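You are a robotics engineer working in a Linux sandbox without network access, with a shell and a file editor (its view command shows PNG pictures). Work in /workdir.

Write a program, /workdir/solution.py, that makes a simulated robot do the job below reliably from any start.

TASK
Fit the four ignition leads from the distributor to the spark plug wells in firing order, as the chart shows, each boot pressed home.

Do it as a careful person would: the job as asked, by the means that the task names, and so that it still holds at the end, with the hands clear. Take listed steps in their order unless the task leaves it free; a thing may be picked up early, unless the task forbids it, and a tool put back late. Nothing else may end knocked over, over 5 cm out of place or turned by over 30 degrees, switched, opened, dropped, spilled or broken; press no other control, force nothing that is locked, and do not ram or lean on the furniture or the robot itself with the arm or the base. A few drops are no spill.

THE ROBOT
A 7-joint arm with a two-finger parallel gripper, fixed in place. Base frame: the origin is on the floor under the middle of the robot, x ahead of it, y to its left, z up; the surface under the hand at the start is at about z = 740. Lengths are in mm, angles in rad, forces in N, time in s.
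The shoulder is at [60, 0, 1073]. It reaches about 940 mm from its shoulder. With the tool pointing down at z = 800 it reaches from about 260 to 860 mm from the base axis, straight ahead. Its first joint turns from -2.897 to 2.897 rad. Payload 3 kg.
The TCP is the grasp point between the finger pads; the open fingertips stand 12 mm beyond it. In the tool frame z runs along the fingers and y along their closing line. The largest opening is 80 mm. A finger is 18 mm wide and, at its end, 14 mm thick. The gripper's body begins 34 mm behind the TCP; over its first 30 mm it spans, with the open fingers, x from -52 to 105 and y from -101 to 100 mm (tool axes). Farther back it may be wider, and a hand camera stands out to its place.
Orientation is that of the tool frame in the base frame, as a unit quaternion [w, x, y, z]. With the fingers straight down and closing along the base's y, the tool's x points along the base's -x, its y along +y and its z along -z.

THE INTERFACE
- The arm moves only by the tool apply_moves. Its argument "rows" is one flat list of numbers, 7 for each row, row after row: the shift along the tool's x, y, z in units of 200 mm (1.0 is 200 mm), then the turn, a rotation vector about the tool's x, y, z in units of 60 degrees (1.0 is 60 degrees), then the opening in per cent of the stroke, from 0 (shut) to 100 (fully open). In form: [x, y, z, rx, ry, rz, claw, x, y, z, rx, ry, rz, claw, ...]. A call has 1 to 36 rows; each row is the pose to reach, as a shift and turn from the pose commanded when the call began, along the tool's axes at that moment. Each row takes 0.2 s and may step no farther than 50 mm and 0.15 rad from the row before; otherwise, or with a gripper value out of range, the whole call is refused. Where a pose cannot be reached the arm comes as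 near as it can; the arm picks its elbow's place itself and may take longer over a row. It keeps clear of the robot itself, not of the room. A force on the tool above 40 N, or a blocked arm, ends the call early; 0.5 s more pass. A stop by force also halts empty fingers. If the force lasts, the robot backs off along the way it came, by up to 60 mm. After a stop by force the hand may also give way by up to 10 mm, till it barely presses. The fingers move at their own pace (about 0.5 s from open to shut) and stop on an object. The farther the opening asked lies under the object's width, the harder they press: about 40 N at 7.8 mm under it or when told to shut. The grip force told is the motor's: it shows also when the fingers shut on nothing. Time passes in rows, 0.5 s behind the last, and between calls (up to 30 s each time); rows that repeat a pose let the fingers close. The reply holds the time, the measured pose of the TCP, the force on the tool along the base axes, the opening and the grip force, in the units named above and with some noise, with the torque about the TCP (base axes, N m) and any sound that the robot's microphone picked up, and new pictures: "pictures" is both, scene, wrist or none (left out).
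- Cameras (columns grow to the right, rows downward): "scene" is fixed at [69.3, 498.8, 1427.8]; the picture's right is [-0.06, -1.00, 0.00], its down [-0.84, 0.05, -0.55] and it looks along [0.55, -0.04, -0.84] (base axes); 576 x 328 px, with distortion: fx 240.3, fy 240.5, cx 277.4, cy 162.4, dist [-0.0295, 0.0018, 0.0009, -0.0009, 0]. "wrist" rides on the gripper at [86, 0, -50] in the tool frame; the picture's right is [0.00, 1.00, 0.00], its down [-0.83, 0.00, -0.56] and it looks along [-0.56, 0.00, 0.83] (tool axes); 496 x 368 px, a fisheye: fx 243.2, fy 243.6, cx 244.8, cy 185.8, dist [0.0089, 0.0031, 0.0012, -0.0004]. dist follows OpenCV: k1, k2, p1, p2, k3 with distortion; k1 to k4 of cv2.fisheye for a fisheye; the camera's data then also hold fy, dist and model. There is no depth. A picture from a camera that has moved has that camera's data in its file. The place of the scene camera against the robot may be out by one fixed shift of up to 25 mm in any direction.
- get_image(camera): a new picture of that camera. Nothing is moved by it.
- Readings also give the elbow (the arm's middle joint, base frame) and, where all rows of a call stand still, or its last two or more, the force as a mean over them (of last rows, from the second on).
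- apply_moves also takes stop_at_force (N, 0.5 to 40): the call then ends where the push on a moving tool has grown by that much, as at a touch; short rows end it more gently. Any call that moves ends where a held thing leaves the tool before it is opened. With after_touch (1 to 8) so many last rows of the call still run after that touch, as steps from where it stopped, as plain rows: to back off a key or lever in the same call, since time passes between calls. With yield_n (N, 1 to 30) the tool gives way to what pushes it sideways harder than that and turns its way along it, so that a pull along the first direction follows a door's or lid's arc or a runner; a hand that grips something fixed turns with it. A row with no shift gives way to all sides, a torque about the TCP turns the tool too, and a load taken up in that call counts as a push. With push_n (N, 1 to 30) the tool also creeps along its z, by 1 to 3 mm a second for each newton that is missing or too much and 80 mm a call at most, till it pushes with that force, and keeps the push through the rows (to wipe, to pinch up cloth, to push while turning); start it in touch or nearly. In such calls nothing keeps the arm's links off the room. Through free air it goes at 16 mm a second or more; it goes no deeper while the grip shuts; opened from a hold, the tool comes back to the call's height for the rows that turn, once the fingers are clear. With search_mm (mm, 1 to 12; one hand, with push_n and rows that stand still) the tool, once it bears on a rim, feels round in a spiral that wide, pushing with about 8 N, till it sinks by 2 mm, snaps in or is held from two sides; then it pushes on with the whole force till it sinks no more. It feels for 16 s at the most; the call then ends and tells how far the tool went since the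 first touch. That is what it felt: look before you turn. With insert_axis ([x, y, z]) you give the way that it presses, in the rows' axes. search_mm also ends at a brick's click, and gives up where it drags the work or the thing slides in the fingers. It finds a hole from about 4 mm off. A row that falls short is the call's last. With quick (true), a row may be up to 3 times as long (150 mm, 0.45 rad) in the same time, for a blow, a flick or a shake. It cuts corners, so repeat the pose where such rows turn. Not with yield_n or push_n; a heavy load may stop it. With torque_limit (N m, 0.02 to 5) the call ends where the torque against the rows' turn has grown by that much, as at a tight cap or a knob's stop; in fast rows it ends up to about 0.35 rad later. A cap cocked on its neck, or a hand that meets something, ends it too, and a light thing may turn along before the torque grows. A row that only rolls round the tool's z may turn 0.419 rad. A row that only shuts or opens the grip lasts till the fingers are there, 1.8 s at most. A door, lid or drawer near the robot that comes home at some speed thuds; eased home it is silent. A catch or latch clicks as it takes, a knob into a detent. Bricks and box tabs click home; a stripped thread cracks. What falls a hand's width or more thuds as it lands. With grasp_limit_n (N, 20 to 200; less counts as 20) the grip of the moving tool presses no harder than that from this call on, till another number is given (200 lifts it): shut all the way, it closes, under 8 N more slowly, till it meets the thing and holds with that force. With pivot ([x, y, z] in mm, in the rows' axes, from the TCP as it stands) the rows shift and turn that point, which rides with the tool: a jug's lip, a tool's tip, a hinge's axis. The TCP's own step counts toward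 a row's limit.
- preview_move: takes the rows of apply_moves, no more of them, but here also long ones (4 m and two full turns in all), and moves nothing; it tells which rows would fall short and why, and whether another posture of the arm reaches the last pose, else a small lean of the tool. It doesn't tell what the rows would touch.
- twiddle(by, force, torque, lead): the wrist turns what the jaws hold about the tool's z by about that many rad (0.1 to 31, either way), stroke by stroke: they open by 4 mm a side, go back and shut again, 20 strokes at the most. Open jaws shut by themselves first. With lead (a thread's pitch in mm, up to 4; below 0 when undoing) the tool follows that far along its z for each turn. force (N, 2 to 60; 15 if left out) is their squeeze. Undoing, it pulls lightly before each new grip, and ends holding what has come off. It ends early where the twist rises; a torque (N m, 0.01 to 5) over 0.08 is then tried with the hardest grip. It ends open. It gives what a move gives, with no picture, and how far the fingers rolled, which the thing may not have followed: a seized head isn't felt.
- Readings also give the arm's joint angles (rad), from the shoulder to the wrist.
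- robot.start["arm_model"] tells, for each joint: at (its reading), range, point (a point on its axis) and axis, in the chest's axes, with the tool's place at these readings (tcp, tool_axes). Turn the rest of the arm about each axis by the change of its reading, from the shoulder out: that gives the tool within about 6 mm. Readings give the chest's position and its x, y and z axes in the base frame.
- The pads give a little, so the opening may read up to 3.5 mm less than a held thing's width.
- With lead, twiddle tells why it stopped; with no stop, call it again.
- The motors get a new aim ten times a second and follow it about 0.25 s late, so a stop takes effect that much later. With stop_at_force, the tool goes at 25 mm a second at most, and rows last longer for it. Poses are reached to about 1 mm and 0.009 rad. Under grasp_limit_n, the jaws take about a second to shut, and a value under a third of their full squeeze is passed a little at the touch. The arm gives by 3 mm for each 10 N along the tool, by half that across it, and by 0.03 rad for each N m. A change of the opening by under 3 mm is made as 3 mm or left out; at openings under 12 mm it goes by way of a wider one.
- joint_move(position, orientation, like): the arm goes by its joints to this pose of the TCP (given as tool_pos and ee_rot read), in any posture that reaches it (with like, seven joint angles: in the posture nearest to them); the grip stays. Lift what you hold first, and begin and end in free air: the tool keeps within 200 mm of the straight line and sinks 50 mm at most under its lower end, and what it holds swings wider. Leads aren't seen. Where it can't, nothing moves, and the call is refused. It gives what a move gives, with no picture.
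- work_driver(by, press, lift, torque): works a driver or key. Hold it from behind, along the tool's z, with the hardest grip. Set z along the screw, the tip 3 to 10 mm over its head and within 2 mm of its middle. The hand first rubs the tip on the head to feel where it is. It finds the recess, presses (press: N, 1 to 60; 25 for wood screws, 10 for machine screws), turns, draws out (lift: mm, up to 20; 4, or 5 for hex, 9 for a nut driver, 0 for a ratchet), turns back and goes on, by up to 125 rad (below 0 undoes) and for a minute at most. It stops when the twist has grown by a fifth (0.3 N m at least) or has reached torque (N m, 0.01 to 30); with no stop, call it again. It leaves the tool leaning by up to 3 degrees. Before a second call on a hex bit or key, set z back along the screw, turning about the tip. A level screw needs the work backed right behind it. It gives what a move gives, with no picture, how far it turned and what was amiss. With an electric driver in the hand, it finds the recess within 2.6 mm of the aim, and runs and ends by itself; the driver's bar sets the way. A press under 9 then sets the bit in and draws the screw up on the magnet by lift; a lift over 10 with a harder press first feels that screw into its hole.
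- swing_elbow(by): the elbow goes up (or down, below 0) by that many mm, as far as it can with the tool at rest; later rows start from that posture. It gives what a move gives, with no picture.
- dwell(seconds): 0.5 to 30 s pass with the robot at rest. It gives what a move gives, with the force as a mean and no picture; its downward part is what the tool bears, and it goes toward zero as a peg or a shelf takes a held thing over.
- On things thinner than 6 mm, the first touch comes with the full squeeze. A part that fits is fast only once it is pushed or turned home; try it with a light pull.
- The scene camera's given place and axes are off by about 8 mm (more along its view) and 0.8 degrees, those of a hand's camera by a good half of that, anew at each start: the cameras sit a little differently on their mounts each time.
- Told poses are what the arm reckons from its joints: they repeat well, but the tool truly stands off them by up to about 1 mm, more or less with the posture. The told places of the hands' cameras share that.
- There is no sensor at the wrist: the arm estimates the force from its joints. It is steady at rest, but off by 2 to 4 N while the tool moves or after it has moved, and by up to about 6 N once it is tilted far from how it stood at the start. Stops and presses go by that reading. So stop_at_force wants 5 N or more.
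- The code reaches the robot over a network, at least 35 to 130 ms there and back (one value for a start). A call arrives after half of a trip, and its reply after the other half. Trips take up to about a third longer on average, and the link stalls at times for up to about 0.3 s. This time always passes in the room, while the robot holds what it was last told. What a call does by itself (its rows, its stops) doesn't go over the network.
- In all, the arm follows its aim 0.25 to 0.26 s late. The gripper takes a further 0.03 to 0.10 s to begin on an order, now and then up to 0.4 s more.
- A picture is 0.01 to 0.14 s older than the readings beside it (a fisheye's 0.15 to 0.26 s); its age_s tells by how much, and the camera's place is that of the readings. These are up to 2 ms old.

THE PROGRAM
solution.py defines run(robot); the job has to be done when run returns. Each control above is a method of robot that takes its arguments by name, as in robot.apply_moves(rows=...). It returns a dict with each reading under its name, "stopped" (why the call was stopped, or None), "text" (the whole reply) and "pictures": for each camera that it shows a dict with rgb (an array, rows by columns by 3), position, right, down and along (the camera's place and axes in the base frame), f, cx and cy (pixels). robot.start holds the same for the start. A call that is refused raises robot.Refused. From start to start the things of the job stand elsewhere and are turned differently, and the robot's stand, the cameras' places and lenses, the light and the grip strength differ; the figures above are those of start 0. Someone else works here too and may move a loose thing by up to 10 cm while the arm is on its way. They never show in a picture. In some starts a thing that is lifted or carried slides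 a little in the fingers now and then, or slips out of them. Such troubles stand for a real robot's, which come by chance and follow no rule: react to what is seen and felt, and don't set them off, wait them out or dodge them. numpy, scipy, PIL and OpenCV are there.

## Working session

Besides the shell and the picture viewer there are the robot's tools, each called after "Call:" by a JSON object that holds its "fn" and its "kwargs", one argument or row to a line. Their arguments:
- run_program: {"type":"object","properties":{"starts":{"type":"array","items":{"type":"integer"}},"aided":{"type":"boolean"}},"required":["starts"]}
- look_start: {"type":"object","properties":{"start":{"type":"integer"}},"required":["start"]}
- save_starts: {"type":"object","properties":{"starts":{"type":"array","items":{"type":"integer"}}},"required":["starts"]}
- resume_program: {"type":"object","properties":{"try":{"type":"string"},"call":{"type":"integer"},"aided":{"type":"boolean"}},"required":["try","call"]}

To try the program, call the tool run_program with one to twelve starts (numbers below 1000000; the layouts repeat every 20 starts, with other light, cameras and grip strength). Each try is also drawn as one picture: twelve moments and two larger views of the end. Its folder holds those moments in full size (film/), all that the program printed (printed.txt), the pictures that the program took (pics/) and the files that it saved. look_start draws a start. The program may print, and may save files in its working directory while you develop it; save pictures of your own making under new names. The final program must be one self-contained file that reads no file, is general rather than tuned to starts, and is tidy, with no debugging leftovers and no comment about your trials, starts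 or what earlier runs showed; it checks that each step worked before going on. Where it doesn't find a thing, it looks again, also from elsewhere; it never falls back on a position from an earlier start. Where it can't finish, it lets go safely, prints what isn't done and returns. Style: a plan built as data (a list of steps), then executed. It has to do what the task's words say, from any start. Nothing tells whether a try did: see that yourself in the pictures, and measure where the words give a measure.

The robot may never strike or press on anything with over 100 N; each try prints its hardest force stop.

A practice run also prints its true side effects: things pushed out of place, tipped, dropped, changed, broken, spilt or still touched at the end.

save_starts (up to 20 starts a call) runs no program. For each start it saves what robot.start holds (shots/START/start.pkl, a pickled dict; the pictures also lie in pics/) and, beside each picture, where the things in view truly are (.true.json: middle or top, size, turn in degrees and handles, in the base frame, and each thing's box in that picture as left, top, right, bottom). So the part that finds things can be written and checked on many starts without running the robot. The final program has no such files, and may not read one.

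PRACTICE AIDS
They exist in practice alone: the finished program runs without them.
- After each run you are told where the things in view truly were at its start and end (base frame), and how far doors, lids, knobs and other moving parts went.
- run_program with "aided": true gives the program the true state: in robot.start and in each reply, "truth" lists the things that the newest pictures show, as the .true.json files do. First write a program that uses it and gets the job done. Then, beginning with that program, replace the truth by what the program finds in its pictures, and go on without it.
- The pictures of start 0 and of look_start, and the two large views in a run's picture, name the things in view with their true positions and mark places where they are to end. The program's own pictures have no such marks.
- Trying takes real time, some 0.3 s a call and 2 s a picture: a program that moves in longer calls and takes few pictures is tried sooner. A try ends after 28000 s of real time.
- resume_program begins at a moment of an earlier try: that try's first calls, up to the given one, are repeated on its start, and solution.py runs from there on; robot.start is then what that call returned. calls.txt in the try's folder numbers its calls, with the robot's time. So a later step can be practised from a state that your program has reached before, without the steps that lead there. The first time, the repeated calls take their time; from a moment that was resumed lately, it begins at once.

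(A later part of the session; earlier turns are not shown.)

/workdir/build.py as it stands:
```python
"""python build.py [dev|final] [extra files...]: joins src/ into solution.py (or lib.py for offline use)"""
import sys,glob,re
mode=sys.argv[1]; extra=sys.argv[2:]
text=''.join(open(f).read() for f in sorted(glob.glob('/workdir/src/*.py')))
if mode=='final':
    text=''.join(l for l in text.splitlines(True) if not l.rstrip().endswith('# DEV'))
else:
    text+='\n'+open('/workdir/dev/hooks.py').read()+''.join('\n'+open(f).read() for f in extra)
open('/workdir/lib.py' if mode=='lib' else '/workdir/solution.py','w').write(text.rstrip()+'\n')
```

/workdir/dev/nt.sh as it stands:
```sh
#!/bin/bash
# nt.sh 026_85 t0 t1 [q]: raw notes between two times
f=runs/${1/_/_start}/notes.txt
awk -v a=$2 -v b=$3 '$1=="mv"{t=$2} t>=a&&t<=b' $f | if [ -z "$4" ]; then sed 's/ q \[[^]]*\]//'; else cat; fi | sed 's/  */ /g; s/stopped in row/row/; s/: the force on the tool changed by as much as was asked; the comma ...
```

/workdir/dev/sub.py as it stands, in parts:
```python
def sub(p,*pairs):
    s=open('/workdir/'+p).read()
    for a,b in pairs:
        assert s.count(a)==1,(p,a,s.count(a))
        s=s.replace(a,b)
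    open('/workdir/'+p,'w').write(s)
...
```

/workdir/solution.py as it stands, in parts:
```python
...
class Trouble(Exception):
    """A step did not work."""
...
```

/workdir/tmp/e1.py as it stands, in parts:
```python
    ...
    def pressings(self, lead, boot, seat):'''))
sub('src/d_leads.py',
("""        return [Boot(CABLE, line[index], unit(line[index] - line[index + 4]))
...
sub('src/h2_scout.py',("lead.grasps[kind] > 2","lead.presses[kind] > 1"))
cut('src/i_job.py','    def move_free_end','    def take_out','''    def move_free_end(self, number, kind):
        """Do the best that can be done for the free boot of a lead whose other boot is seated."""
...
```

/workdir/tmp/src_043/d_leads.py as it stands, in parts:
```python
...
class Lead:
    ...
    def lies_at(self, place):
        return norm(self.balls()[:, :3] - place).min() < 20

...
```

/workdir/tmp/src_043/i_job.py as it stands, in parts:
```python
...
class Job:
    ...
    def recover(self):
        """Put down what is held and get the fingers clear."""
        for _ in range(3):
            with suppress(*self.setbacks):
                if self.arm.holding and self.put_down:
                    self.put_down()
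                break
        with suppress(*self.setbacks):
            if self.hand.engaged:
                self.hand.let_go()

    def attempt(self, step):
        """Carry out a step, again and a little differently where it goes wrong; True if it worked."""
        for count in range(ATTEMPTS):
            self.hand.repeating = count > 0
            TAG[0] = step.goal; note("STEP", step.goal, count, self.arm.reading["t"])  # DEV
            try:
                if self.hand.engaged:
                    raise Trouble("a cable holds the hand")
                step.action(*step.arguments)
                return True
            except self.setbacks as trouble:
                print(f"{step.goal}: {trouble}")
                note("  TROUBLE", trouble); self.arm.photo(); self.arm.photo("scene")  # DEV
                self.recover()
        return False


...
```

Call:
{"fn": "run_program", "kwargs": {
  "starts": [280,300,320,267,287,307],
  "aided": true
}}

```text
start 280: the program ran to its end; ended at 1971 s after 854 calls; force stops 0; side effects: none; picture: runs/043_start280/film.png
truly, at the start (base frame, mm): ignition lead middle [193.0, 645.0, 744.0]; spark plug boot middle [80.0, 620.0, 749.0], turned -66.0 degrees; distributor boot middle [105.0, 581.0, 748.0], turned -67.0 degrees; ignition lead middle [165.0, 548.0, 744.0]; spark plug boot middle [55.0, 512.0, 749.0], turned -60.0 degrees; distributor boot middle [83.0, 475.0, 748.0], turned -60.0 degrees; ignition lead middle [439.0, 231.0, 789.0]; spark plug boot middle [376.0, 167.0, 750.0], turned -38.0 degrees; distributor boot middle [416.0, 143.0, 748.0], turned -38.0 degrees; ignition lead middle [591.0, 43.0, 744.0]; spark plug boot middle [476.0, 47.0, 749.0], turned -81.0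 degrees; distributor boot middle [490.0, 3.0, 748.0], turned -81.0 degrees
truly, at the end (base frame, mm): ignition lead middle [339.0, 444.0, 931.0]; spark plug boot middle [263.0, 451.0, 813.0], turned -23.0 degrees; distributor boot middle [433.0, 419.0, 846.0], turned 21.0 degrees; ignition lead middle [428.0, 367.0, 925.0]; spark plug boot middle [437.0, 277.0, 813.0], turned 109.0 degrees; distributor boot middle [434.0, 476.0, 846.0], turned 100.0 degrees; ignition lead middle [369.0, 433.0, 918.0]; spark plug boot middle [321.0, 393.0, 813.0], turned -109.0 degrees; distributor boot middle [461.0, 447.0, 846.0], turned -107.0 degrees; ignition lead middle [377.0, 393.0, 932.0]; spark plug boot middle [379.0, 335.0, 813.0], turned -27.0 degrees; distributor boot middle [405.0, 448.0, 846.0], turned 65.0 degrees
seat the first lead's plug boot: the arm fell short
seat the fourth lead's plug boot: the arm has no way to do it
seat the fourth lead's distributor boot: the fingers did not close on the distributor boot alone
seat the fourth lead's distributor boot: the boot is not home yet
seat the fourth lead's distributor boot: the boot is not home yet
All four leads are fitted.

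start 300: the program ran to its end; ended at 1433 s after 598 calls; force stops 0; side effects: none; picture: runs/043_start300/film.png
truly, at the start (base frame, mm): ignition lead middle [193.0, 645.0, 744.0]; spark plug boot middle [80.0, 620.0, 749.0], turned -66.0 degrees; distributor boot middle [105.0, 581.0, 748.0], turned -67.0 degrees; ignition lead middle [165.0, 548.0, 744.0]; spark plug boot middle [55.0, 512.0, 749.0], turned -60.0 degrees; distributor boot middle [83.0, 475.0, 748.0], turned -60.0 degrees; ignition lead middle [439.0, 231.0, 789.0]; spark plug boot middle [376.0, 167.0, 750.0], turned -38.0 degrees; distributor boot middle [416.0, 143.0, 748.0], turned -38.0 degrees; ignition lead middle [591.0, 43.0, 744.0]; spark plug boot middle [476.0, 47.0, 749.0], turned -81.0 degrees; distributor boot middle [490.0, 3.0, 748.0], turned -81.0 degrees
truly, at the end (base frame, mm): ignition lead middle [381.0, 388.0, 934.0]; spark plug boot middle [379.0, 335.0, 813.0], turned -9.0 degrees; distributor boot middle [405.0, 448.0, 846.0], turned 72.0 degrees; ignition lead middle [337.0, 439.0, 931.0]; spark plug boot middle [263.0, 451.0, 813.0], turned -20.0 degrees; distributor boot middle [433.0, 419.0, 846.0], turned 33.0 degrees; ignition lead middle [428.0, 362.0, 923.0]; spark plug boot middle [437.0, 277.0, 813.0], turned 8.0 degrees; distributor boot middle [433.0, 476.0, 846.0], turned 25.0 degrees; ignition lead middle [381.0, 423.0, 931.0]; spark plug boot middle [321.0, 393.0, 813.0], turned -37.0 degrees; distributor boot middle [462.0, 448.0, 846.0], turned 42.0 degrees
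seat the third lead's distributor boot: something is in the fingers' way
All four leads are fitted.

start 320: the program ran to its end; ended at 1301 s after 558 calls; force stops 0; side effects: none; picture: runs/043_start320/film.png
truly, at the start (base frame, mm): ignition lead middle [193.0, 645.0, 744.0]; spark plug boot middle [80.0, 620.0, 749.0], turned -66.0 degrees; distributor boot middle [105.0, 581.0, 748.0], turned -67.0 degrees; ignition lead middle [165.0, 548.0, 744.0]; spark plug boot middle [55.0, 512.0, 749.0], turned -60.0 degrees; distributor boot middle [83.0, 475.0, 748.0], turned -60.0 degrees; ignition lead middle [439.0, 231.0, 789.0]; spark plug boot middle [376.0, 167.0, 750.0], turned -38.0 degrees; distributor boot middle [416.0, 143.0, 748.0], turned -38.0 degrees; ignition lead middle [591.0, 43.0, 744.0]; spark plug boot middle [476.0, 47.0, 749.0], turned -81.0 degrees; distributor boot middle [490.0, 3.0, 748.0], turned -81.0 degrees; firing order chart middle [516.0, 662.0, 873.0], turned -43.0 degrees
truly, at the end (base frame, mm): ignition lead middle [374.0, 390.0, 931.0]; spark plug boot middle [379.0, 335.0, 813.0], turned -32.0 degrees; distributor boot middle [405.0, 448.0, 846.0], turned 64.0 degrees; ignition lead middle [386.0, 414.0, 932.0]; spark plug boot middle [321.0, 393.0, 813.0], turned -40.0 degrees; distributor boot middle [462.0, 448.0, 846.0], turned 99.0 degrees; ignition lead middle [459.0, 359.0, 914.0]; spark plug boot middle [437.0, 277.0, 813.0], turned 42.0 degrees; distributor boot middle [434.0, 476.0, 846.0], turned 26.0 degrees; ignition lead middle [340.0, 430.0, 930.0]; spark plug boot middle [263.0, 451.0, 813.0], turned -28.0 degrees; distributor boot middle [433.0, 419.0, 846.0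], turned -60.0 degrees
All four leads are fitted.

start 267: the program ran to its end; ended at 1499 s after 629 calls; force stops 0; side effects: none; picture: runs/043_start267/film.png
truly, at the start (base frame, mm): ignition lead middle [176.0, 742.0, 744.0]; spark plug boot middle [87.0, 668.0, 749.0], turned -39.0 degrees; distributor boot middle [127.0, 644.0, 748.0], turned -39.0 degrees; ignition lead middle [209.0, 456.0, 790.0]; spark plug boot middle [119.0, 433.0, 750.0], turned -56.0 degrees; distributor boot middle [150.0, 398.0, 748.0], turned -58.0 degrees; ignition lead middle [484.0, 199.0, 744.0]; spark plug boot middle [400.0, 116.0, 749.0], turned -20.0 degrees; distributor boot middle [445.0, 107.0, 748.0], turned -20.0 degrees; ignition lead middle [677.0, 119.0, 744.0]; spark plug boot middle [567.0, 84.0, 749.0], turned -61.0 degrees; distributor boot middle [595.0, 47.0, 748.0], turned -61.0 degrees
truly, at the end (base frame, mm): ignition lead middle [372.0, 395.0, 929.0]; spark plug boot middle [379.0, 335.0, 813.0], turned -62.0 degrees; distributor boot middle [406.0, 448.0, 846.0], turned 63.0 degrees; ignition lead middle [477.0, 371.0, 880.0]; spark plug boot middle [437.0, 277.0, 813.0], turned 101.0 degrees; distributor boot middle [434.0, 476.0, 846.0], turned 25.0 degrees; ignition lead middle [392.0, 423.0, 932.0]; spark plug boot middle [321.0, 393.0, 813.0], turned -60.0 degrees; distributor boot middle [462.0, 447.0, 846.0], turned 0.0 degrees; ignition lead middle [339.0, 435.0, 931.0]; spark plug boot middle [263.0, 451.0, 813.0], turned -29.0 degrees; distributor boot middle [433.0, 419.0, 846.0], turned 16.0 degrees
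seat the third lead's distributor boot: the boot is not home yet
All four leads are fitted.

start 287: the program ran to its end; ended at 2238 s after 956 calls; force stops 1, the hardest at 43 N; side effects: none; picture: runs/043_start287/film.png
truly, at the start (base frame, mm): ignition lead middle [176.0, 742.0, 744.0]; spark plug boot middle [87.0, 668.0, 749.0], turned -39.0 degrees; distributor boot middle [127.0, 644.0, 748.0], turned -39.0 degrees; ignition lead middle [209.0, 456.0, 790.0]; spark plug boot middle [119.0, 433.0, 750.0], turned -56.0 degrees; distributor boot middle [150.0, 398.0, 748.0], turned -58.0 degrees; ignition lead middle [484.0, 199.0, 744.0]; spark plug boot middle [400.0, 116.0, 749.0], turned -20.0 degrees; distributor boot middle [445.0, 107.0, 748.0], turned -20.0 degrees; ignition lead middle [677.0, 119.0, 744.0]; spark plug boot middle [567.0, 84.0, 749.0], turned -61.0 degrees; distributor boot middle [595.0, 47.0, 748.0], turned -61.0 degrees
truly, at the end (base frame, mm): ignition lead middle [348.0, 396.0, 894.0]; spark plug boot middle [379.0, 335.0, 813.0], turned -60.0 degrees; distributor boot middle [405.0, 448.0, 846.0], turned 64.0 degrees; ignition lead middle [377.0, 442.0, 872.0]; spark plug boot middle [321.0, 393.0, 813.0], turned 153.0 degrees; distributor boot middle [462.0, 448.0, 846.0], turned -69.0 degrees; ignition lead middle [395.0, 373.0, 902.0]; spark plug boot middle [437.0, 277.0, 813.0], turned 141.0 degrees; distributor boot middle [433.0, 476.0, 846.0], turned 143.0 degrees; ignition lead middle [347.0, 394.0, 893.0]; spark plug boot middle [263.0, 451.0, 813.0], turned -29.0 degrees; distributor boot middle [434.0, 419.0, 846.0], turned 14.0 degrees
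seat the third lead's distributor boot: the boot is not home yet
seat the third lead's distributor boot: the boot is not home yet
seat the third lead's distributor boot: the fingers did not close on the distributor boot alone
seat the third lead's distributor boot: the arm was stopped: stopped in row 9: the force on the tool passed its limit at 43 N (the readings are from after the stop); the commanded pose is now the measured one
seat the third lead's distributor boot: the boot is not home yet
seat the third lead's distributor boot: the boot is not home yet
All four leads are fitted.

start 307: the program ran to its end; ended at 2437 s after 1002 calls; force stops 2, the hardest at 44 N; side effects: none; picture: runs/043_start307/film.png
truly, at the start (base frame, mm): ignition lead middle [176.0, 742.0, 744.0]; spark plug boot middle [87.0, 668.0, 749.0], turned -39.0 degrees; distributor boot middle [127.0, 644.0, 748.0], turned -39.0 degrees; ignition lead middle [209.0, 456.0, 790.0]; spark plug boot middle [119.0, 433.0, 750.0], turned -56.0 degrees; distributor boot middle [150.0, 398.0, 748.0], turned -58.0 degrees; ignition lead middle [484.0, 199.0, 744.0]; spark plug boot middle [400.0, 116.0, 749.0], turned -20.0 degrees; distributor boot middle [445.0, 107.0, 748.0], turned -20.0 degrees; ignition lead middle [677.0, 119.0, 744.0]; spark plug boot middle [567.0, 84.0, 749.0], turned -61.0 degrees; distributor boot middle [595.0, 47.0, 748.0], turned -61.0 degrees
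truly, at the end (base frame, mm): ignition lead middle [371.0, 389.0, 931.0]; spark plug boot middle [379.0, 335.0, 813.0], turned -7.0 degrees; distributor boot middle [405.0, 448.0, 846.0], turned 94.0 degrees; ignition lead middle [412.0, 383.0, 898.0]; spark plug boot middle [437.0, 277.0, 813.0], turned -128.0 degrees; distributor boot middle [434.0, 476.0, 846.0], turned -122.0 degrees; ignition lead middle [394.0, 398.0, 899.0]; spark plug boot middle [321.0, 393.0, 813.0], turned -55.0 degrees; distributor boot middle [462.0, 448.0, 846.0], turned 84.0 degrees; ignition lead middle [333.0, 432.0, 928.0]; spark plug boot middle [263.0, 451.0, 813.0], turned -10.0 degrees; distributor boot middle [433.0, 419.0, 846.0], turned -34.0 degrees
seat the second lead's distributor boot: the fingers did not close on the distributor boot alone
seat the second lead's distributor boot: the boot is not home yet
seat the second lead's distributor boot: the boot is not home yet
seat the second lead's distributor boot: the boot is not home yet
seat the second lead's distributor boot: the arm has no way to do it
seat the second lead's distributor boot: the boot is not home yet
seat the fourth lead's distributor boot: the fingers did not close on the distributor boot alone
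All four leads are fitted.
```

```bash
cd /workdir && python dev/s.py 043 280 300 320 267 287 307 | grep -v "^2P" | sed 's/refu //g' | cut -c1-600
```

```text
== 280 All four leads are fitted. 
1P@31 c40a110 !arm fell short prev prev prev c3a110 | 1P.1@169 c6a40 c5a40 d4 p0 | 1D@291 f c5a50 d1 p1 
3P@625 c4a45 c6a45 d4 p-0 | 3D@745 f c9a50 d1 p-1 
4P@852 studyerr3 c39a90 c2a90 c39a90 c1a90 c8a40 c46a40 prev c48a40 prev !arm has no way to do it c15a40 | 4P.1@1122 c90a70 c7a70 studyerr3 c75a55 c8a55 studyerr3 c12a-70 c88a-70 d6 p7 p-1 | 4D@1430 f(-88,-69,-61) f(-88,-68,-60) c37a-60 !fingers did not close on distributor boot alone | 4D.1@1531 f(-40,-61,-60) Tinf/R22 c24a40 THUD !boot is not home yet | 4D.2@1634 f f(-112,-75,-69) T155/R21 c22a-60 THUD !boot is not home yet | 4D.3@1763 f(-90,-82,-69) f(-90,-82,-69) T115/R26 c115a40 d4 p0 | check @1944 | stand @1966
== 300 All four leads are fitted. 
1P@66 c40a110 c9a110 c5a45 c5a45 d4 p-1 | 1D@309 f c5a50 d1 p-0 
3P@637 c39a90 c2a90 c39a90 c2a90 c4a45 c17a45 d5 d14 p-0 | 3D@976 f f c50a-40 !something is in fingers' way | 3D.1@1067 f(166,26,-24) c23a40 d1 p-0 
4P@1185 c6a40 c28a40 d1 p-0 | 4D@1294 f c23a50 d1 p-0 | check @1412 | stand @1428
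== 320 All four leads are fitted. 
1P@30 c40a110 prev c42a90 c9a90 c6a40 c3a40 d4 p7 p-2 | 1D@261 f c6a50 d1 p-1 
3P@607 studyerr3 c39a90 c2a90 c39a90 c1a90 c4a45 c20a45 d4 p-1 | 3D@888 f(171,66,-63) f(168,64,-61) c15a40 d1 p-0 
4P@1017 c11a40 c30a40 d5 p9 p-2 | 4D@1147 f c41a40 d1 p-2 | check @1273 | stand @1295
== 267 All four leads are fitted. 
1P@31 c39a90 c11a90 c6a40 c3a40 d1 p-1 | 1D@250 f c5a50 d4 p0 
3P@575 studyerr3 c39a90 c2a90 c39a90 c2a90 c4a45 c6a45 d4 p-0 | 3D@860 f(103,59,-61) f(101,59,-61) freeerr4 Tinf/R29 c29a-50 !boot is not home yet | 3D.1@974 f T115/R53 c115a40 d2 p-1 
4P@1121 c39a90 c7a90 c12a-70 ready0.52 c19a-70 d5 p5 p-2 | 4D@1354 f freeerr10 c48a60 helderr4 d4 p4 p-0 | check @1478 | stand @1493
== 287 All four leads are fitted. 
1P@32 c39a90 c11a90 c6a40 c3a40 d4 p-0 | 1D@265 f c5a50 d1 p0 
3P@574 c39a90 c2a90 c39a90 c2a90 c4a45 c6a45 d2 p-1 | 3D@851 f f(94,64,-62) Tinf/R45 c45a-50 !boot is not home yet | 3D.1@982 f T132/R20 c20a50 !boot is not home yet | 3D.2@1090 f c54a60 !fingers did not close on distributor boot alone | 3D.3@1168 f f(257,-134,-62) f Tinf/Rinf c1a50 F43 !arm was stopped: stopped in row 9: force on tool | 3D.4@1294 f f f(257,-138,-62) Tinf/Rinf c16a50 POP c17a50 !boot is not home yet | 3D.5@1419 c39a90 c12a90 c19a40 c44a40 d1 p-1 !boot is not home yet | 3D.6@1640 f(92,40,-1) freeerr3 c24a50 d1 p-3 
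4P@1751 c51a90 c3a90 c51a90 c3a90 c11a45 c55a45 d1 p-1 | 4D@2043 f(-26,56,-64) f(-172,-17,-59) f(-206,-28,-48) c29a-75 d2 p0 | check @2217 | stand @2233
== 307 All four leads are fitted. 
1P@33 c39a90 c9a90 c6a40 c5a40 helderr3 d5 p7 p-2 | 1D@280 f(-89,42,1) c12a50 d1 p0 
3P@1491 c53a70 c4a70 c39a90 c3a90 c5a45 c10a45 d1 p1 | 3D@1774 f c66a50 d6 p-0 
4P@1915 c39a90 c7a90 F40 c12a-70 ready0.59 c23a-70 d4 p10 p-2 | 4D@2144 f freeerr4 c16a60 !fingers did not close on distributor boot alone SNAG SNAG prev prev prev SNAG SNAG | 4D.1@2260 f(-14,-93,-68) f(-15,-94,-69) c20a50 prev c24a40 d2 p0 | check @2416 | stand @2432
```

```bash
cd /workdir && diff -rq src tmp/src_043; python dev/s.py 043 307 | grep "^2P" | sed 's/refu //g' | cut -c1-900; for s in 043_start307 043_start287 043_start267; do echo $s; grep -E "^ *(choices|loose|STEP seat.*plug)" runs/$s/notes.txt | sed 's/  */ /g' | tr '\n' ';' | sed 's/STEP/\n/g' | cut -c1-400; echo; done; dev/nt.sh 043_280 60 170 | grep -v "found\|pic " | cut -c1-170 | head -30
```

```text
2P@377 c7a45 c12a45 d6 p-0 | 2D@505 f c38a-60 !fingers did not close on distributor boot alone SNAG SNAG | 2D.1@633 f(57,55,-32) Tinf/R28 c36a-75 SNAG prev prev prev SNAG SNAG !boot is not home yet | 2D.2@770 THUD f(92,59,-69) f(92,59,-63) freeerr3 Tinf/R28 c30a-60 THUD !boot is not home yet | 2D.3@893 f(98,64,-67) f(91,63,-60) Tinf/R5 c10a50 !boot is not home yet | 2D.4@996 f(95,75,-62) f(94,74,-60) Tinf/Rinf c14a-60 POP !arm has no way to do it THUD | 2D.5@1111 c86a-70 c14a-70 c34a-70 c52a-70 helderr3 d5 p9 p3 F44 p1 prev prev prev prev prev !boot is not home yet | 2D.6@1373 f c17a50 d1 p-1 
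043_start307

 seat the first lead's plug boot 0 33.00; loose ['pd-1', 'pd-1', 'pd-1', 'pd-1']; choices [(39, -90), (39, 0), (6, 0), (12, 0)]; loose ['pd-1', 'pd-1', 'pd-1', 'pd-1']; choices [(39, 0), (6, 0), (16, 0), (13, 0)];
 seat the second lead's plug boot 0 377.60; loose ['pd-1', 'pd-1', 'pd-1']; choices [(39, 0), (28, 0), (33, 0)]; loose ['pd-1', 'pd-1', 'pd-1']; choices [(39, 0), (86, -90), (35, 0)]; loose ['pd1', 'pd-1', 'pd-1']; choices [(36, 60), (34, 0), (39, 0)];
 seat the third lead's plug boot 0 1491.30; loose ['pd-1', 'd-1']; choices [(39, 0), (53, -90)]; loose ['pd-1', 'pd1']; choices [(39, 0), (39, -90)]; loose ['pd1', 'pd-1']; choices [(46, -90), (89, 0)];
 seat the fourth lead's plug boot 0 1915.70; loose ['pd-1']; choices [(39, 0)]; loose ['pd-1']; choices [(12, 60)];

043_start287

 seat the first lead's plug boot 0 32.10; loose ['pd-1', 'pd-1', 'pd-1', 'pd-1']; choices [(39, -90), (39, 0), (12, 0), (6, 0)]; loose ['pd-1', 'pd-1', 'pd-1', 'pd-1']; choices [(39, 0), (6, 0), (14, 0), (39, 60)];
 seat the second lead's plug boot 0 362.20; loose ['pd-1', 'pd-1', 'pd-1']; choices [(39, 0), (39, 60), (28, 0)];
 seat the third lead's plug boot 0 574.80; loose ['pd-1', 'pd-1']; choices [(39, 0), (39, -90)]; loose ['pd-1', 'pd-1']; choices [(39, 0), (39, -90)]; loose ['pd-1', 'pd-1']; choices [(89, 0), (4, -90)]; loose ['pd-1', 'p1']; choices [(39, 0), (85, 0)]; loose ['pd-1', 'p1', 'd-1']; choices [(19, 60), (39, 60), (87, 60)];
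 seat the fourth lead's plug boot 0 1751.00; loose ['p-1', 'd-1']; choices [(38, 60), (51, 0)]; loose ['pd1']; choices [(39, 0)]; loose ['p-1', 'd1']; choices [(12, 60), (104, 0)];

043_start267

 seat the first lead's plug boot 0 31.10; loose ['pd-1', 'pd-1', 'pd-1', 'pd-1']; choices [(39, -90), (39, 0), (6, 0), (12, 0)]; loose ['pd-1', 'pd-1', 'pd-1', 'pd-1']; choices [(6, 0), (39, 0), (12, 0), (39, 60)];
 seat the second lead's plug boot 0 354.20; loose ['pd-1', 'pd-1', 'pd-1']; choices [(39, 0), (39, 60), (32, 0)];
 seat the third lead's plug boot 0 575.60; loose ['pd-1', 'pd-1']; choices [(39, 0), (39, -90)]; loose ['pd-1', 'pd-1']; choices [(39, 0), (39, -90)]; loose ['pd-1', 'pd-1']; choices [(89, 0), (4, -90)];
 seat the fourth lead's plug boot 0 1121.10; loose ['pd-1']; choices [(39, 0)]; loose ['pd-1']; choices [(12, 0)];

 mv 66.00 [ 625.1 63.7 1114.3] err [ 0.3 0.03 -0.7 ] F [-0.6 -0.6 0.3] w 80.00 
 mv 68.50 [467.6 239.4 888.6] err [ 0.49 -0.16 -0.09] F [ 0.8 -0.6 1.2] w 80.00 
 mv 71.30 [352. 207.8 856.1] err [ 0.17 -0.17 -0.7 ] F [ 0.5 0.2 -0.7] w 80.00 
 mv 75.60 [392.1 134.8 856.1] err [-0.1 -0.37 -0.3 ] F [1. 1.8 0.2] w 80.00 
 truth study est-true [-0.55 -0.77 -1.2 ] tilt 90.00 89 yaw -38.00
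 mv 78.80 [392. 134.4 855.8] err [-0.1 0.2 0.1] F [1. 1.8 0.2] w 36.50 
 move cost 40.36 alpha 110 [20.4 0. 0.4] [156, -106, -53] h7 t[0, -20] -> [156, -106, 305] h7 t[0, 0]
 mv 80.80 [ 431. 149.6 1114.3] err [ 0.04 0.08 -0.3 ] F [ 0.4 -0.8 -1. ] w 36.50 
 mv 83.60 [401.9 135. 920.3] err [ 0.51 0.04 -0.18] F [-0.4 -0.8 -0.2] w 36.50 
 mv 86.10 [ 431. 149.6 1144.3] err [ 0.04 -0.12 -0.2 ] F [-0.4 0.7 -1.2] w 36.50 
 mv 87.90 [ 412.7 188.7 1144.3] err [ 0.1 -0.19 -0.5 ] F [ 0.3 -0.4 -0.7] w 36.50 
 mv 90.40 [354.1 162.4 862.4] err [ 0.1 -0.39 -0.14] F [ 0.8 -1.3 -0.4] w 36.50 
 mv 93.10 [ 412.7 188.7 1114.3] err [ 0.4 -0.39 0.1 ] F [-0.3 0.1 -1.2] w 36.50 
 mv 95.50 [378.9 170.6 815.2] err [-0.21 0.29 -0.69] F [1.6 0.5 1. ] w 36.50 
 ready 0.66
 mv 96.90 [378.7 170.9 814.5] err [ 0.2 -0.1 0.1] F [1.4 0.4 1.1] w 32.30 
 mv 100.50 [385.4 178.8 756.1] err [0.14 0.01 0.2 ] F [-0.5 -0.2 1.8] w 32.30 
 mv 102.00 [385.5 178.8 756.3] err [ 0. -0.1 0.2] F [-0.5 -0.3 2. ] w 11.70 
 mv 106.20 [ 385.4 178.8 1114.3] err [ 0.2 -0.8 -190.9] F [-0.4 0.6 -0.9] w 11.50 
 TROUBLE the arm fell short
 mv 107.40 [ 385.6 178. 1114.3] err [ -1.1 -0.4 -188.1] F [ 0.5 1. -1.5] w 11.50 
 refused [ 1.05 -0.2 -0.65 2.47 -1.29 0.32 0.85]
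 mv 108.60 [ 472.3 225.6 1299.3] err [ -87.8 -47.9 -372.2] F [ 0. 0.9 -1.5] w 11.50 
 refused [ 1.05 -0.15 -0.66 2.43 -1.29 0.3 0.85]
 mv 110.60 [ 472.3 225.6 1299.3] err [ -88. -48.7 -370.3] F [ 0. 0.7 -1.8] w 11.50 
 refused [ 1.07 -0.21 -0.68 2.47 -1.29 0.32 0.85]
 mv 112.60 [ 472.6 225.1 1299.3] err [ -88.3 -48.4 -369.5] F [ 0. 0.6 -1.4] w 11.50 
 mv 115.40 [ 548.6 179.7 1171.9] err [ 0.31 -0.06 -0.09] F [ 0. -0.3 -0.9] w 11.50 
 refused [ 1.32 -0.08 -1.01 2.25 -1.3 0.31 0.84]
 mv 116.70 [ 501.2 162.1 1299.3] err [ 47.6 17.5 -129. ] F [-0.5 -0.8 -0.2] w 11.50 
```

```bash
cd /workdir && cp tmp/src_039/e_room.py src/e_room.py && cp tmp/src_039/i_job.py src/i_job.py && python - <<'E'
import sys; sys.path.insert(0,'/workdir/dev')
from sub import *
sub('src/i_job.py',
("""            try:
                step.action(*step.arguments)
""","""            try:
                if self.hand.engaged:
                    raise Trouble("a cable holds the hand")
                step.action(*step.arguments)
"""))
sub('src/d_leads.py',("place).min() < 20","place).min() < 45"))
E
diff -r tmp/src_039 src | grep -c '^[<>]'; python build.py lib; python build.py final; wc -l solution.py; awk 'length>120' solution.py | head; grep -n "note\|DEV\|TAG" solution.py | head; python -m pyflakes solution.py 2>&1 | head; sed -n 1,445p solution.py
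```

```text
32
2345 solution.py
python3.13: No module named pyflakes
"""Fit four ignition leads between the distributor and the spark plug wells.

Lengths are in mm and angles in rad, in the robot's base frame unless a name says otherwise.
The engine frame has its origin on the valve cover midway between the wells; u runs from
well 1 to well 4 and v toward the distributor.
"""
from collections import Counter
from collections.abc import Callable
from contextlib import suppress
from dataclasses import dataclass, field, replace
from functools import cached_property, partial
from itertools import permutations, product

import cv2
import numpy as np
from scipy import ndimage
from scipy.optimize import least_squares
from scipy.spatial import cKDTree
from scipy.spatial.transform import Rotation

DEG = np.pi / 180
UP = np.array([0.0, 0.0, 1.0])

TABLE_Z = 740.0
TABLE_COLOUR = np.array([86.0, 100.0, 77.0])
COVER_HEIGHT = 70.0
WELLS = np.array([[u, 0.0, 0.0] for u in (-123, -41, 41, 123)])
TOWERS = np.array([[20, 98, 26.4], [-20, 98, 26.4], [-20, 138, 26.4], [20, 138, 26.4]])  # clockwise
CHART_LEAN = 28 * DEG
CHART_TOWERS = np.array([[26, 148], [-26, 148], [-26, 200], [26, 200]])  # across and up its face, clockwise


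class Trouble(Exception):
    """A step did not work."""


# ---------------------------------------------------------------- geometry

def unit(v):
    v = np.asarray(v, float)
    return v / np.maximum(np.linalg.norm(v, axis=-1, keepdims=True), 1e-12)


def norm(v):
    return np.linalg.norm(v, axis=-1)


def wrap(angle):
    return (angle + np.pi) % (2 * np.pi) - np.pi


def level(azimuth):
    """The level unit vector with this azimuth."""
    return np.stack([np.cos(azimuth), np.sin(azimuth), np.zeros_like(azimuth)], -1)


def azimuth_of(v):
    return np.arctan2(v[..., 1], v[..., 0])


def turn(rotvec):
    return Rotation.from_rotvec(rotvec).as_matrix()


def rotvec_of(matrix):
    return Rotation.from_matrix(matrix).as_rotvec()


def swing(a, b):
    """The rotation vector of the shortest turn that takes direction a to direction b."""
    axis = np.cross(a, b)
    return unit(axis) * np.arctan2(norm(axis), np.sum(a * b, -1))[..., None]


def across(axis):
    """Two unit vectors at right angles to this axis and to each other."""
    first = unit(np.cross(axis, np.where(np.abs(axis[..., 2:]) < 0.9, UP, [1.0, 0, 0])))
    return first, np.cross(axis, first)


def lean(heading, tilt):
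    """Tool axes with the fingers tilted from straight down toward the heading, the camera behind."""
    z = np.sin(tilt) * level(heading) - np.cos(tilt) * UP
    x = -np.cos(tilt) * level(heading) - np.sin(tilt) * UP
    return np.stack([x, np.cross(z, x), z], -1)


def at_height(place, height):
    return np.append(place[:2], height)


def no_lower(place, height):
    return at_height(place, max(place[2], height))


def unzipped(pairs):
    """A list of poses as an array of places and one of axes."""
    return tuple(np.array(part) for part in zip(*pairs))


def stacked(paths):
    return unzipped(map(unzipped, paths))


def lattice(*ticks):
    """All combinations of these coordinates, one in each row."""
    return np.stack(np.meshgrid(*ticks, indexing="ij"), -1).reshape(-1, len(ticks)).astype(float)


def span(low, high, step):
    return np.linspace(low, high, int(round((high - low) / step)) + 1)


def ramp(x, zero, one):
    return np.clip((x - zero) / (one - zero), 0, 1)


def shortfall(value, wanted):
    return np.maximum(wanted - value, 0)


def excess(value, allowed):
    return np.maximum(value - allowed, 0)


# ---------------------------------------------------------------- pictures

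class View:
    """A picture, its camera and the colour classes of its pixels."""

    def __init__(self, picture, tool=None, masks=()):
        self.picture, self.tool, self.masks = picture, tool, list(masks)
        self.middle = np.array([picture["cx"], picture["cy"]])
        self.remount(np.zeros(7))

    def remount(self, mount):
        """Correct the camera's told place by a shift and a turn along its own axes, and its focal length."""
        self.mount = mount
        told = np.array([self.picture[name] for name in ("right", "down", "along")], float).T
        self.position = np.array(self.picture["position"], float) + told @ mount[:3]
        self.axes = told @ turn(mount[3:6])
        self.focal = np.array([self.picture["f"], self.picture.get("fy", self.picture["f"])]) * (1 + mount[6])
        return self

    def without(self, masks):
        """This view, blind to some convex bodies, each given by its corners."""
        return View(self.picture, self.tool, self.masks + masks).remount(self.mount)

    def project(self, points):
        x, y, z = np.moveaxis((points - self.position) @ self.axes, -1, 0)
        k = self.picture.get("dist", np.zeros(5))
        if self.picture.get("model") == "fisheye":
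            radius = np.hypot(x, y) + 1e-9
            angle = np.arctan2(radius, z)
            a2 = angle * angle
            scale = angle * (1 + a2 * (k[0] + a2 * (k[1] + a2 * (k[2] + a2 * k[3])))) / radius
        else:
            z = np.maximum(z, 1e-3)
            r2 = np.minimum((x * x + y * y) / (z * z), 3)
            scale = (1 + r2 * (k[0] + r2 * k[1])) / z
        return np.stack([x * scale, y * scale], -1) * self.focal + self.middle

    def sample(self, image, points):
        """The values of an image of this view where these points show; 0 outside it."""
        return pick(image, self.project(points))

    @cached_property
    def colour(self):
        return cv2.GaussianBlur(np.asarray(self.picture["rgb"], np.float32), (0, 0), 0.6)

    @cached_property
    def shares(self):
        """The shares of red, green and blue in each pixel."""
        lifted = self.colour + 6
        return np.moveaxis(lifted / lifted.sum(-1, keepdims=True), -1, 0)

    @cached_property
    def seen(self):
        """1 where the picture shows neither a masked body nor the lens's rim."""
        rows, columns = np.indices(self.colour.shape[:2])
        mask = np.ones(rows.shape, np.uint8)
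        if self.tool is not None:
            mask[np.hypot(columns - self.middle[0], rows - self.middle[1]) > 1.07 * self.focal[0]] = 0
        for corners in self.masks:
            cv2.fillConvexPoly(mask, cv2.convexHull(self.project(corners).round().astype(np.int32)), 0)
        return cv2.erode(mask, np.ones((5, 5), np.uint8), borderValue=0).astype(np.float32)

    @cached_property
    def red(self):
        r, g, _ = self.shares
        return ramp(r - g, 0.17, 0.3) * self.seen

    @cached_property
    def blue(self):
        r, g, b = self.shares
        return ramp(b - np.maximum(r, g), 0.03, 0.11) * self.seen

    @cached_property
    def green(self):
        r, g, b = self.shares
        return ramp(g - (r + b) / 2, 0.02, 0.04) * ramp(g - np.maximum(r, b), -0.03, 0) * self.seen

    @cached_property
    def cable(self):
        """Strong blue; a thin stripe, which blur pales, needs less of it."""
        r, g, b = self.shares
        blueness = b - np.maximum(r, g)
        stripes = cv2.morphologyEx(blueness, cv2.MORPH_TOPHAT, np.ones((9, 9)))
        return ramp(blueness + 0.2 * stripes, 0.09, 0.19) * self.seen

    @cached_property
    def ridge(self):
        """Like cable, but highest along the middle of a thin stripe."""
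        fine, wide = (cv2.GaussianBlur(self.cable, (0, 0), sigma) for sigma in (1.5, 9))
        return 1.4 * fine * (1 - 0.7 * wide)

    @cached_property
    def opponent(self):
        """Brightness and two colour differences, for finding edges."""
        mix = np.array([[1 / 3, 1 / 3, 1 / 3], [-1.25, 2.5, -1.25], [0.8, 0, -0.8]], np.float32)
        return cv2.GaussianBlur(self.colour, (0, 0), 0.6) @ mix.T

    @cached_property
    def brass(self):
        """Yellow to red, as brass mirrors the cover that it stands on."""
        r, g, b = self.shares
        return ramp(r - b, 0.1, 0.18) * ramp(r - g, -0.02, 0.03) * self.seen

    @cached_property
    def rubber(self):
        """Dark grey, also where the cover's red blurs into it."""
        r, g, b = self.shares
        grey = ramp(np.abs(g - (r + b) / 2), 0.048, 0.018) * ramp(np.abs(r - b - 0.04), 0.14, 0.07)
        tinged = ramp(np.abs(r - g - 0.1), 0.14, 0.06) * ramp(np.abs(g - b - 0.01), 0.055, 0.025)
        return np.maximum(grey, tinged) * ramp(self.colour.max(-1), 115, 80) * self.seen


def pick(image, pixels):
    """Interpolate an image at any array of pixel places."""
    flat = pixels.reshape(-1, 2).astype(np.float32)
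    count = len(flat)
    sheet = np.concatenate([flat, np.zeros((1024 - count % 1024, 2), np.float32)]).reshape(-1, 1024, 2)
    values = cv2.remap(image, sheet, None, cv2.INTER_LINEAR)
    return values.reshape((-1,) + image.shape[2:])[:count].reshape(pixels.shape[:-1] + image.shape[2:])


def hand_outline(pose, opening):
    """Convex parts of what the wrist camera sees of the hand."""
    gap = opening / 2
    parts = [lattice((-60, 22), (y, y + 21), (-70, -29)) for y in range(-105, 105, 21)]
    for side in (-1, 1):
        pad = lattice((-10, 10), side * np.array([gap - 1, gap + 15]), (-8, 13))
        root = lattice((-12, 12), side * np.array([gap + 8, gap + 29]), (-40, -24))
        parts += [pad, root, np.concatenate([pad[pad[:, 2] < 0], root[root[:, 2] > -30]])]
    return [pose[0] + part @ pose[1].T for part in parts]


# ---------------------------------------------------------------- finding the engine

@dataclass
class Frame:
    """An upright frame; its second axis has this azimuth."""
    origin: np.ndarray
    azimuth: float

    @property
    def axes(self):
        return np.column_stack([level(self.azimuth - np.pi / 2), level(self.azimuth), UP])

    def world(self, local):
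        return self.origin + np.asarray(local, float) @ self.axes.T

    def local(self, world):
        return (world - self.origin) @ self.axes


def placed(frames, local):
    """Points of a pattern placed in each of many frames, given as rows of x, y, z and azimuth."""
    u, v = level(frames[:, 3] - np.pi / 2)[:, None], level(frames[:, 3])[:, None]
    return frames[:, None, :3] + local[:, :1] * u + local[:, 1:2] * v + local[:, 2:] * UP


def engine_match(view, frames):
    """How well (up to 1) the red cover, its rings and the blue plate show in each of these frames."""
    ring = np.concatenate([well + 12.5 * level(span(0, 300, 60) * DEG) for well in WELLS])
    cover = np.concatenate([lattice((-148, -97, -67, -15, 15, 67, 97, 148), (-36, -10, 18), [0]),
                            lattice(WELLS[:, 0], (22, 37), [0])])
    beside = np.concatenate([lattice(span(-150, 150, 50), (-78, 66), [0]), lattice((-180, 180), (-30, 0, 30), [0])])
    plate = lattice((-165, -125, -85, 85, 125, 165), (110, 150), [-61])
    red, blue = 2 * view.red - view.seen, 2 * view.blue - view.seen
    terms = ((red, cover, 0.4), (red, ring, -0.15), (red, beside, -0.25), (blue, plate, 0.2))
    return sum(weight * view.sample(image, placed(frames, pattern)).mean(1) for image, pattern, weight in terms)


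def climb(score, seeds, steps, rounds=4, keep=12):
    """Maximise a score of rows of numbers by ever finer lattices round the best rows."""
    moves = lattice(*[(-step, 0, step) if step else [0] for step in steps])
    rows = seeds[np.argsort(-score(seeds))[:keep]]
    for size in np.repeat(0.5 ** np.arange(rounds), 2):
        tried = rows[:, None] + size * moves
        values = score(tried.reshape(-1, len(steps))).reshape(len(rows), -1)
        rows, best = tried[np.arange(len(rows)), values.argmax(1)], values.max(1)
    order = np.argsort(-best)
    return rows[order], best[order]


def spot_engine(view):
    """The likeliest engine frame in one picture, and its score."""
    height = TABLE_Z + COVER_HEIGHT
    places = lattice(span(-900, 900, 14), span(-900, 900, 14), [height])
    places = places[view.sample(cv2.dilate(view.red, np.ones((9, 9))), places) > 0.5]
    if not len(places):
        return None, -1.0
    azimuths = span(0, 352, 8) * DEG
    seeds = np.column_stack([np.repeat(places, len(azimuths), 0), np.tile(azimuths, len(places))])
    rows, scores = climb(lambda frames: engine_match(view, frames), seeds, (8, 8, 0, 4 * DEG), keep=30)
    return Frame(rows[0, :3], rows[0, 3]), scores[0]


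def white_balance(view, engine):
    """The gains for red, green and blue that take the camera's colour cast off the table round the engine."""
    table = engine.world(np.concatenate([lattice(span(-280, 280, 10), (-130, -110, -90), [-COVER_HEIGHT]),
                                         lattice((-270, -240, 240, 270), span(-60, 160, 10), [-COVER_HEIGHT])]))
    gains = TABLE_COLOUR / np.median(view.sample(view.colour, table)[view.sample(view.seen, table) > 0.9], 0)
    return np.clip(np.nan_to_num(gains / gains.mean(), nan=1), 0.8, 1.25)


def patch(view, image, centre, reach, step):
    """A square of the level plane round a point, as seen from above; rows go along x."""
    ticks = span(-reach, reach, step)
    points = (centre + lattice(ticks, ticks, [0])).reshape(len(ticks), len(ticks), 3)
    return view.sample(image, points), points


def find_ring(view, centre, is_well, reach):
    """The pixel at the middle of the well's or tower's ring near a point; None if it doesn't show."""
    step, size = 0.25, 18.0 if is_well else 7.0
    red, green, _ = np.moveaxis(view.colour, -1, 0)
    image, points = patch(view, red - green if is_well else green, centre, size + reach, step)
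    if patch(view, view.seen, centre, size, 2)[0].mean() < 0.97:
        return None
    ticks = span(-size, size, step)
    radius = np.hypot(*np.meshgrid(ticks, ticks))
    if is_well:
        shapes = [(radius > 15) + 0.7 * ((radius > 7.5) & (radius < 10))]
    else:
        shapes = [(radius < 5.0) * np.where(radius > 3.5, 1.0, inner) for inner in (-0.4, 0.2, 1.0)]
    blur = 0.9 * norm(centre - view.position) / view.focal[0] / step
    scores = np.max([cv2.matchTemplate(image, cv2.GaussianBlur(shape.astype(np.float32), (0, 0), blur),
                                       cv2.TM_CCOEFF_NORMED) for shape in shapes], 0)
    row, column = np.unravel_index(scores.argmax(), scores.shape)
    if scores.max() < 0.6 or min(row, column) == 0 or max(row, column) == len(scores) - 1:
        return None
    return view.project(points[row + len(ticks) // 2, column + len(ticks) // 2])


def calibrate(views, engine):
    """Fit the wrist camera's mount, the engine's frame and its eight sockets to several views."""
    nominal = np.concatenate([WELLS, TOWERS])

    def unpack(x):
        frame = Frame(engine.origin + x[7:10], engine.azimuth + x[10] / 200)
        return x[:7] / [1, 1, 1, 200, 200, 200, 1000], frame, frame.world(nominal + x[11:].reshape(-1, 3))

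    def misfit(x):
        mount, _, sockets = unpack(x)
        errors = [view.remount(mount).project(sockets[index]) - pixel for view, index, pixel in sightings]
        return np.concatenate(errors + [x[:7] / 20, x[9:10] / 3, x[11:] / 1.5])

    x = np.zeros(11 + nominal.size)
    for reach, count in ((16, 4), (6, 8), (3, 8)):
        mount, _, sockets = unpack(x)
        sightings = [(view, index, find_ring(view.remount(mount), sockets[index], index < 4, reach))
                     for view in views for index in range(count)]
        sightings = [sighting for sighting in sightings if sighting[2] is not None]
        fit = least_squares(misfit, x, loss="soft_l1", f_scale=0.6)
        x = fit.x
    errors = np.abs(misfit(x)[:2 * len(sightings)])
    if len(sightings) < 20 or np.median(errors) > 1:
        raise Trouble("the engine does not show clearly enough")
    return unpack(x)


def on_chart(points):
    """Points given across and up the chart's face, in the frame at the middle of its lower edge."""
    return points @ np.array([[1, 0, 0], [0, np.sin(CHART_LEAN), np.cos(CHART_LEAN)]])


def spot_chart(views, engine):
    """The frame of the chart that stands behind the engine, found by its red strip."""
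    strip = on_chart(np.concatenate([lattice(span(-154, 154, 22), (27, 84)), lattice((-154, -82, 0, 82, 154), [56])]))
    around = on_chart(np.concatenate([lattice(span(-154, 154, 22), (12, 99)),
                                      lattice([-169, *WELLS[:, 0], 169], (44, 68))]))

    def score(frames):
        return np.mean([view.sample(2 * view.red - view.seen, placed(frames, pattern)).mean(1) * sign
                        for view in views for pattern, sign in ((strip, 1), (around, -1))], 0)

    seeds = lattice(span(-300, 300, 25), span(140, 400, 13), [-COVER_HEIGHT], span(-40, 40, 8) * DEG)
    seeds = np.column_stack([engine.world(seeds[:, :3]), engine.azimuth + seeds[:, 3]])
    rows, scores = climb(score, seeds, (10, 10, 0, 4 * DEG))
    if scores[0] < 0.15:
        raise Trouble("the chart is not in sight")
    return Frame(rows[0, :3], rows[0, 3])


def read_chart(views, chart):
    """The cylinders' numbers round the chart's distributor, clockwise from 1.

    The figures on the drawn cap are compared with the figures 1 to 4 on the drawn cover.
    """
    disc = lattice(span(-1, 1, 0.1), span(-1, 1, 0.1))
    disc = disc[norm(disc) <= 1]

    def glyphs(view, centres, radius):
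        points = chart.world(on_chart(centres[:, None] + radius * disc))
        grey = view.sample(view.colour[..., 1], points)
        return unit(grey - grey.mean(1, keepdims=True)) * (view.sample(view.seen, points).min() > 0.99)

    figures = unit([sum(glyphs(view, np.array([[u, 56]]), 19.5)[0] for view in views) for u in WELLS[:, 0]])
    shifts = lattice(span(-5, 5, 1), span(-5, 5, 1))
    likeness = np.array([np.max([(glyphs(view, centre + shifts, 14) @ figures.T).max(0) for view in views], 0)
                         for centre in CHART_TOWERS])
    ranked = sorted(permutations(range(4)), key=lambda order: -likeness[range(4), order].sum())
    best, second = (likeness[range(4), order] for order in ranked[:2])
    if best.min() < 0.6 or best.sum() - second.sum() < 0.15:
        raise Trouble("the chart can't be read")
    return [int(number) + 1 for number in np.roll(ranked[0], -ranked[0].index(0))]


def collared_tower(views, towers):
    """The index of the tower with the white collar."""
    collar = 11.2 * level(span(0, 345, 15) * DEG) - 14 * UP
    brightness = np.median([view.sample(view.colour.min(-1) * view.seen, towers[:, None] + collar).mean(1)
                            for view in views], 0)
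    if brightness.max() < 1.25 * np.sort(brightness)[-2]:
        raise Trouble("no tower shows a white collar")
    return int(brightness.argmax())


# ---------------------------------------------------------------- finding the leads

BOOT_BACK = 34.0  # from a boot's shoulder back to where the cable leaves it
CABLE_RADIUS = 3.5
CABLE_LENGTH = 344.0
```

```bash
cd /workdir && cp solution.py tmp/solution_before.py && python build.py final && cmp solution.py tmp/solution_before.py; wc -l solution.py; python -c "import ast;ast.parse(open('solution.py').read())"; grep -n "open(\|DEV\|note(" solution.py | head
```

```text
2345 solution.py
1767:        if not self.is_open(path):
1901:    def is_open(self, path):
```

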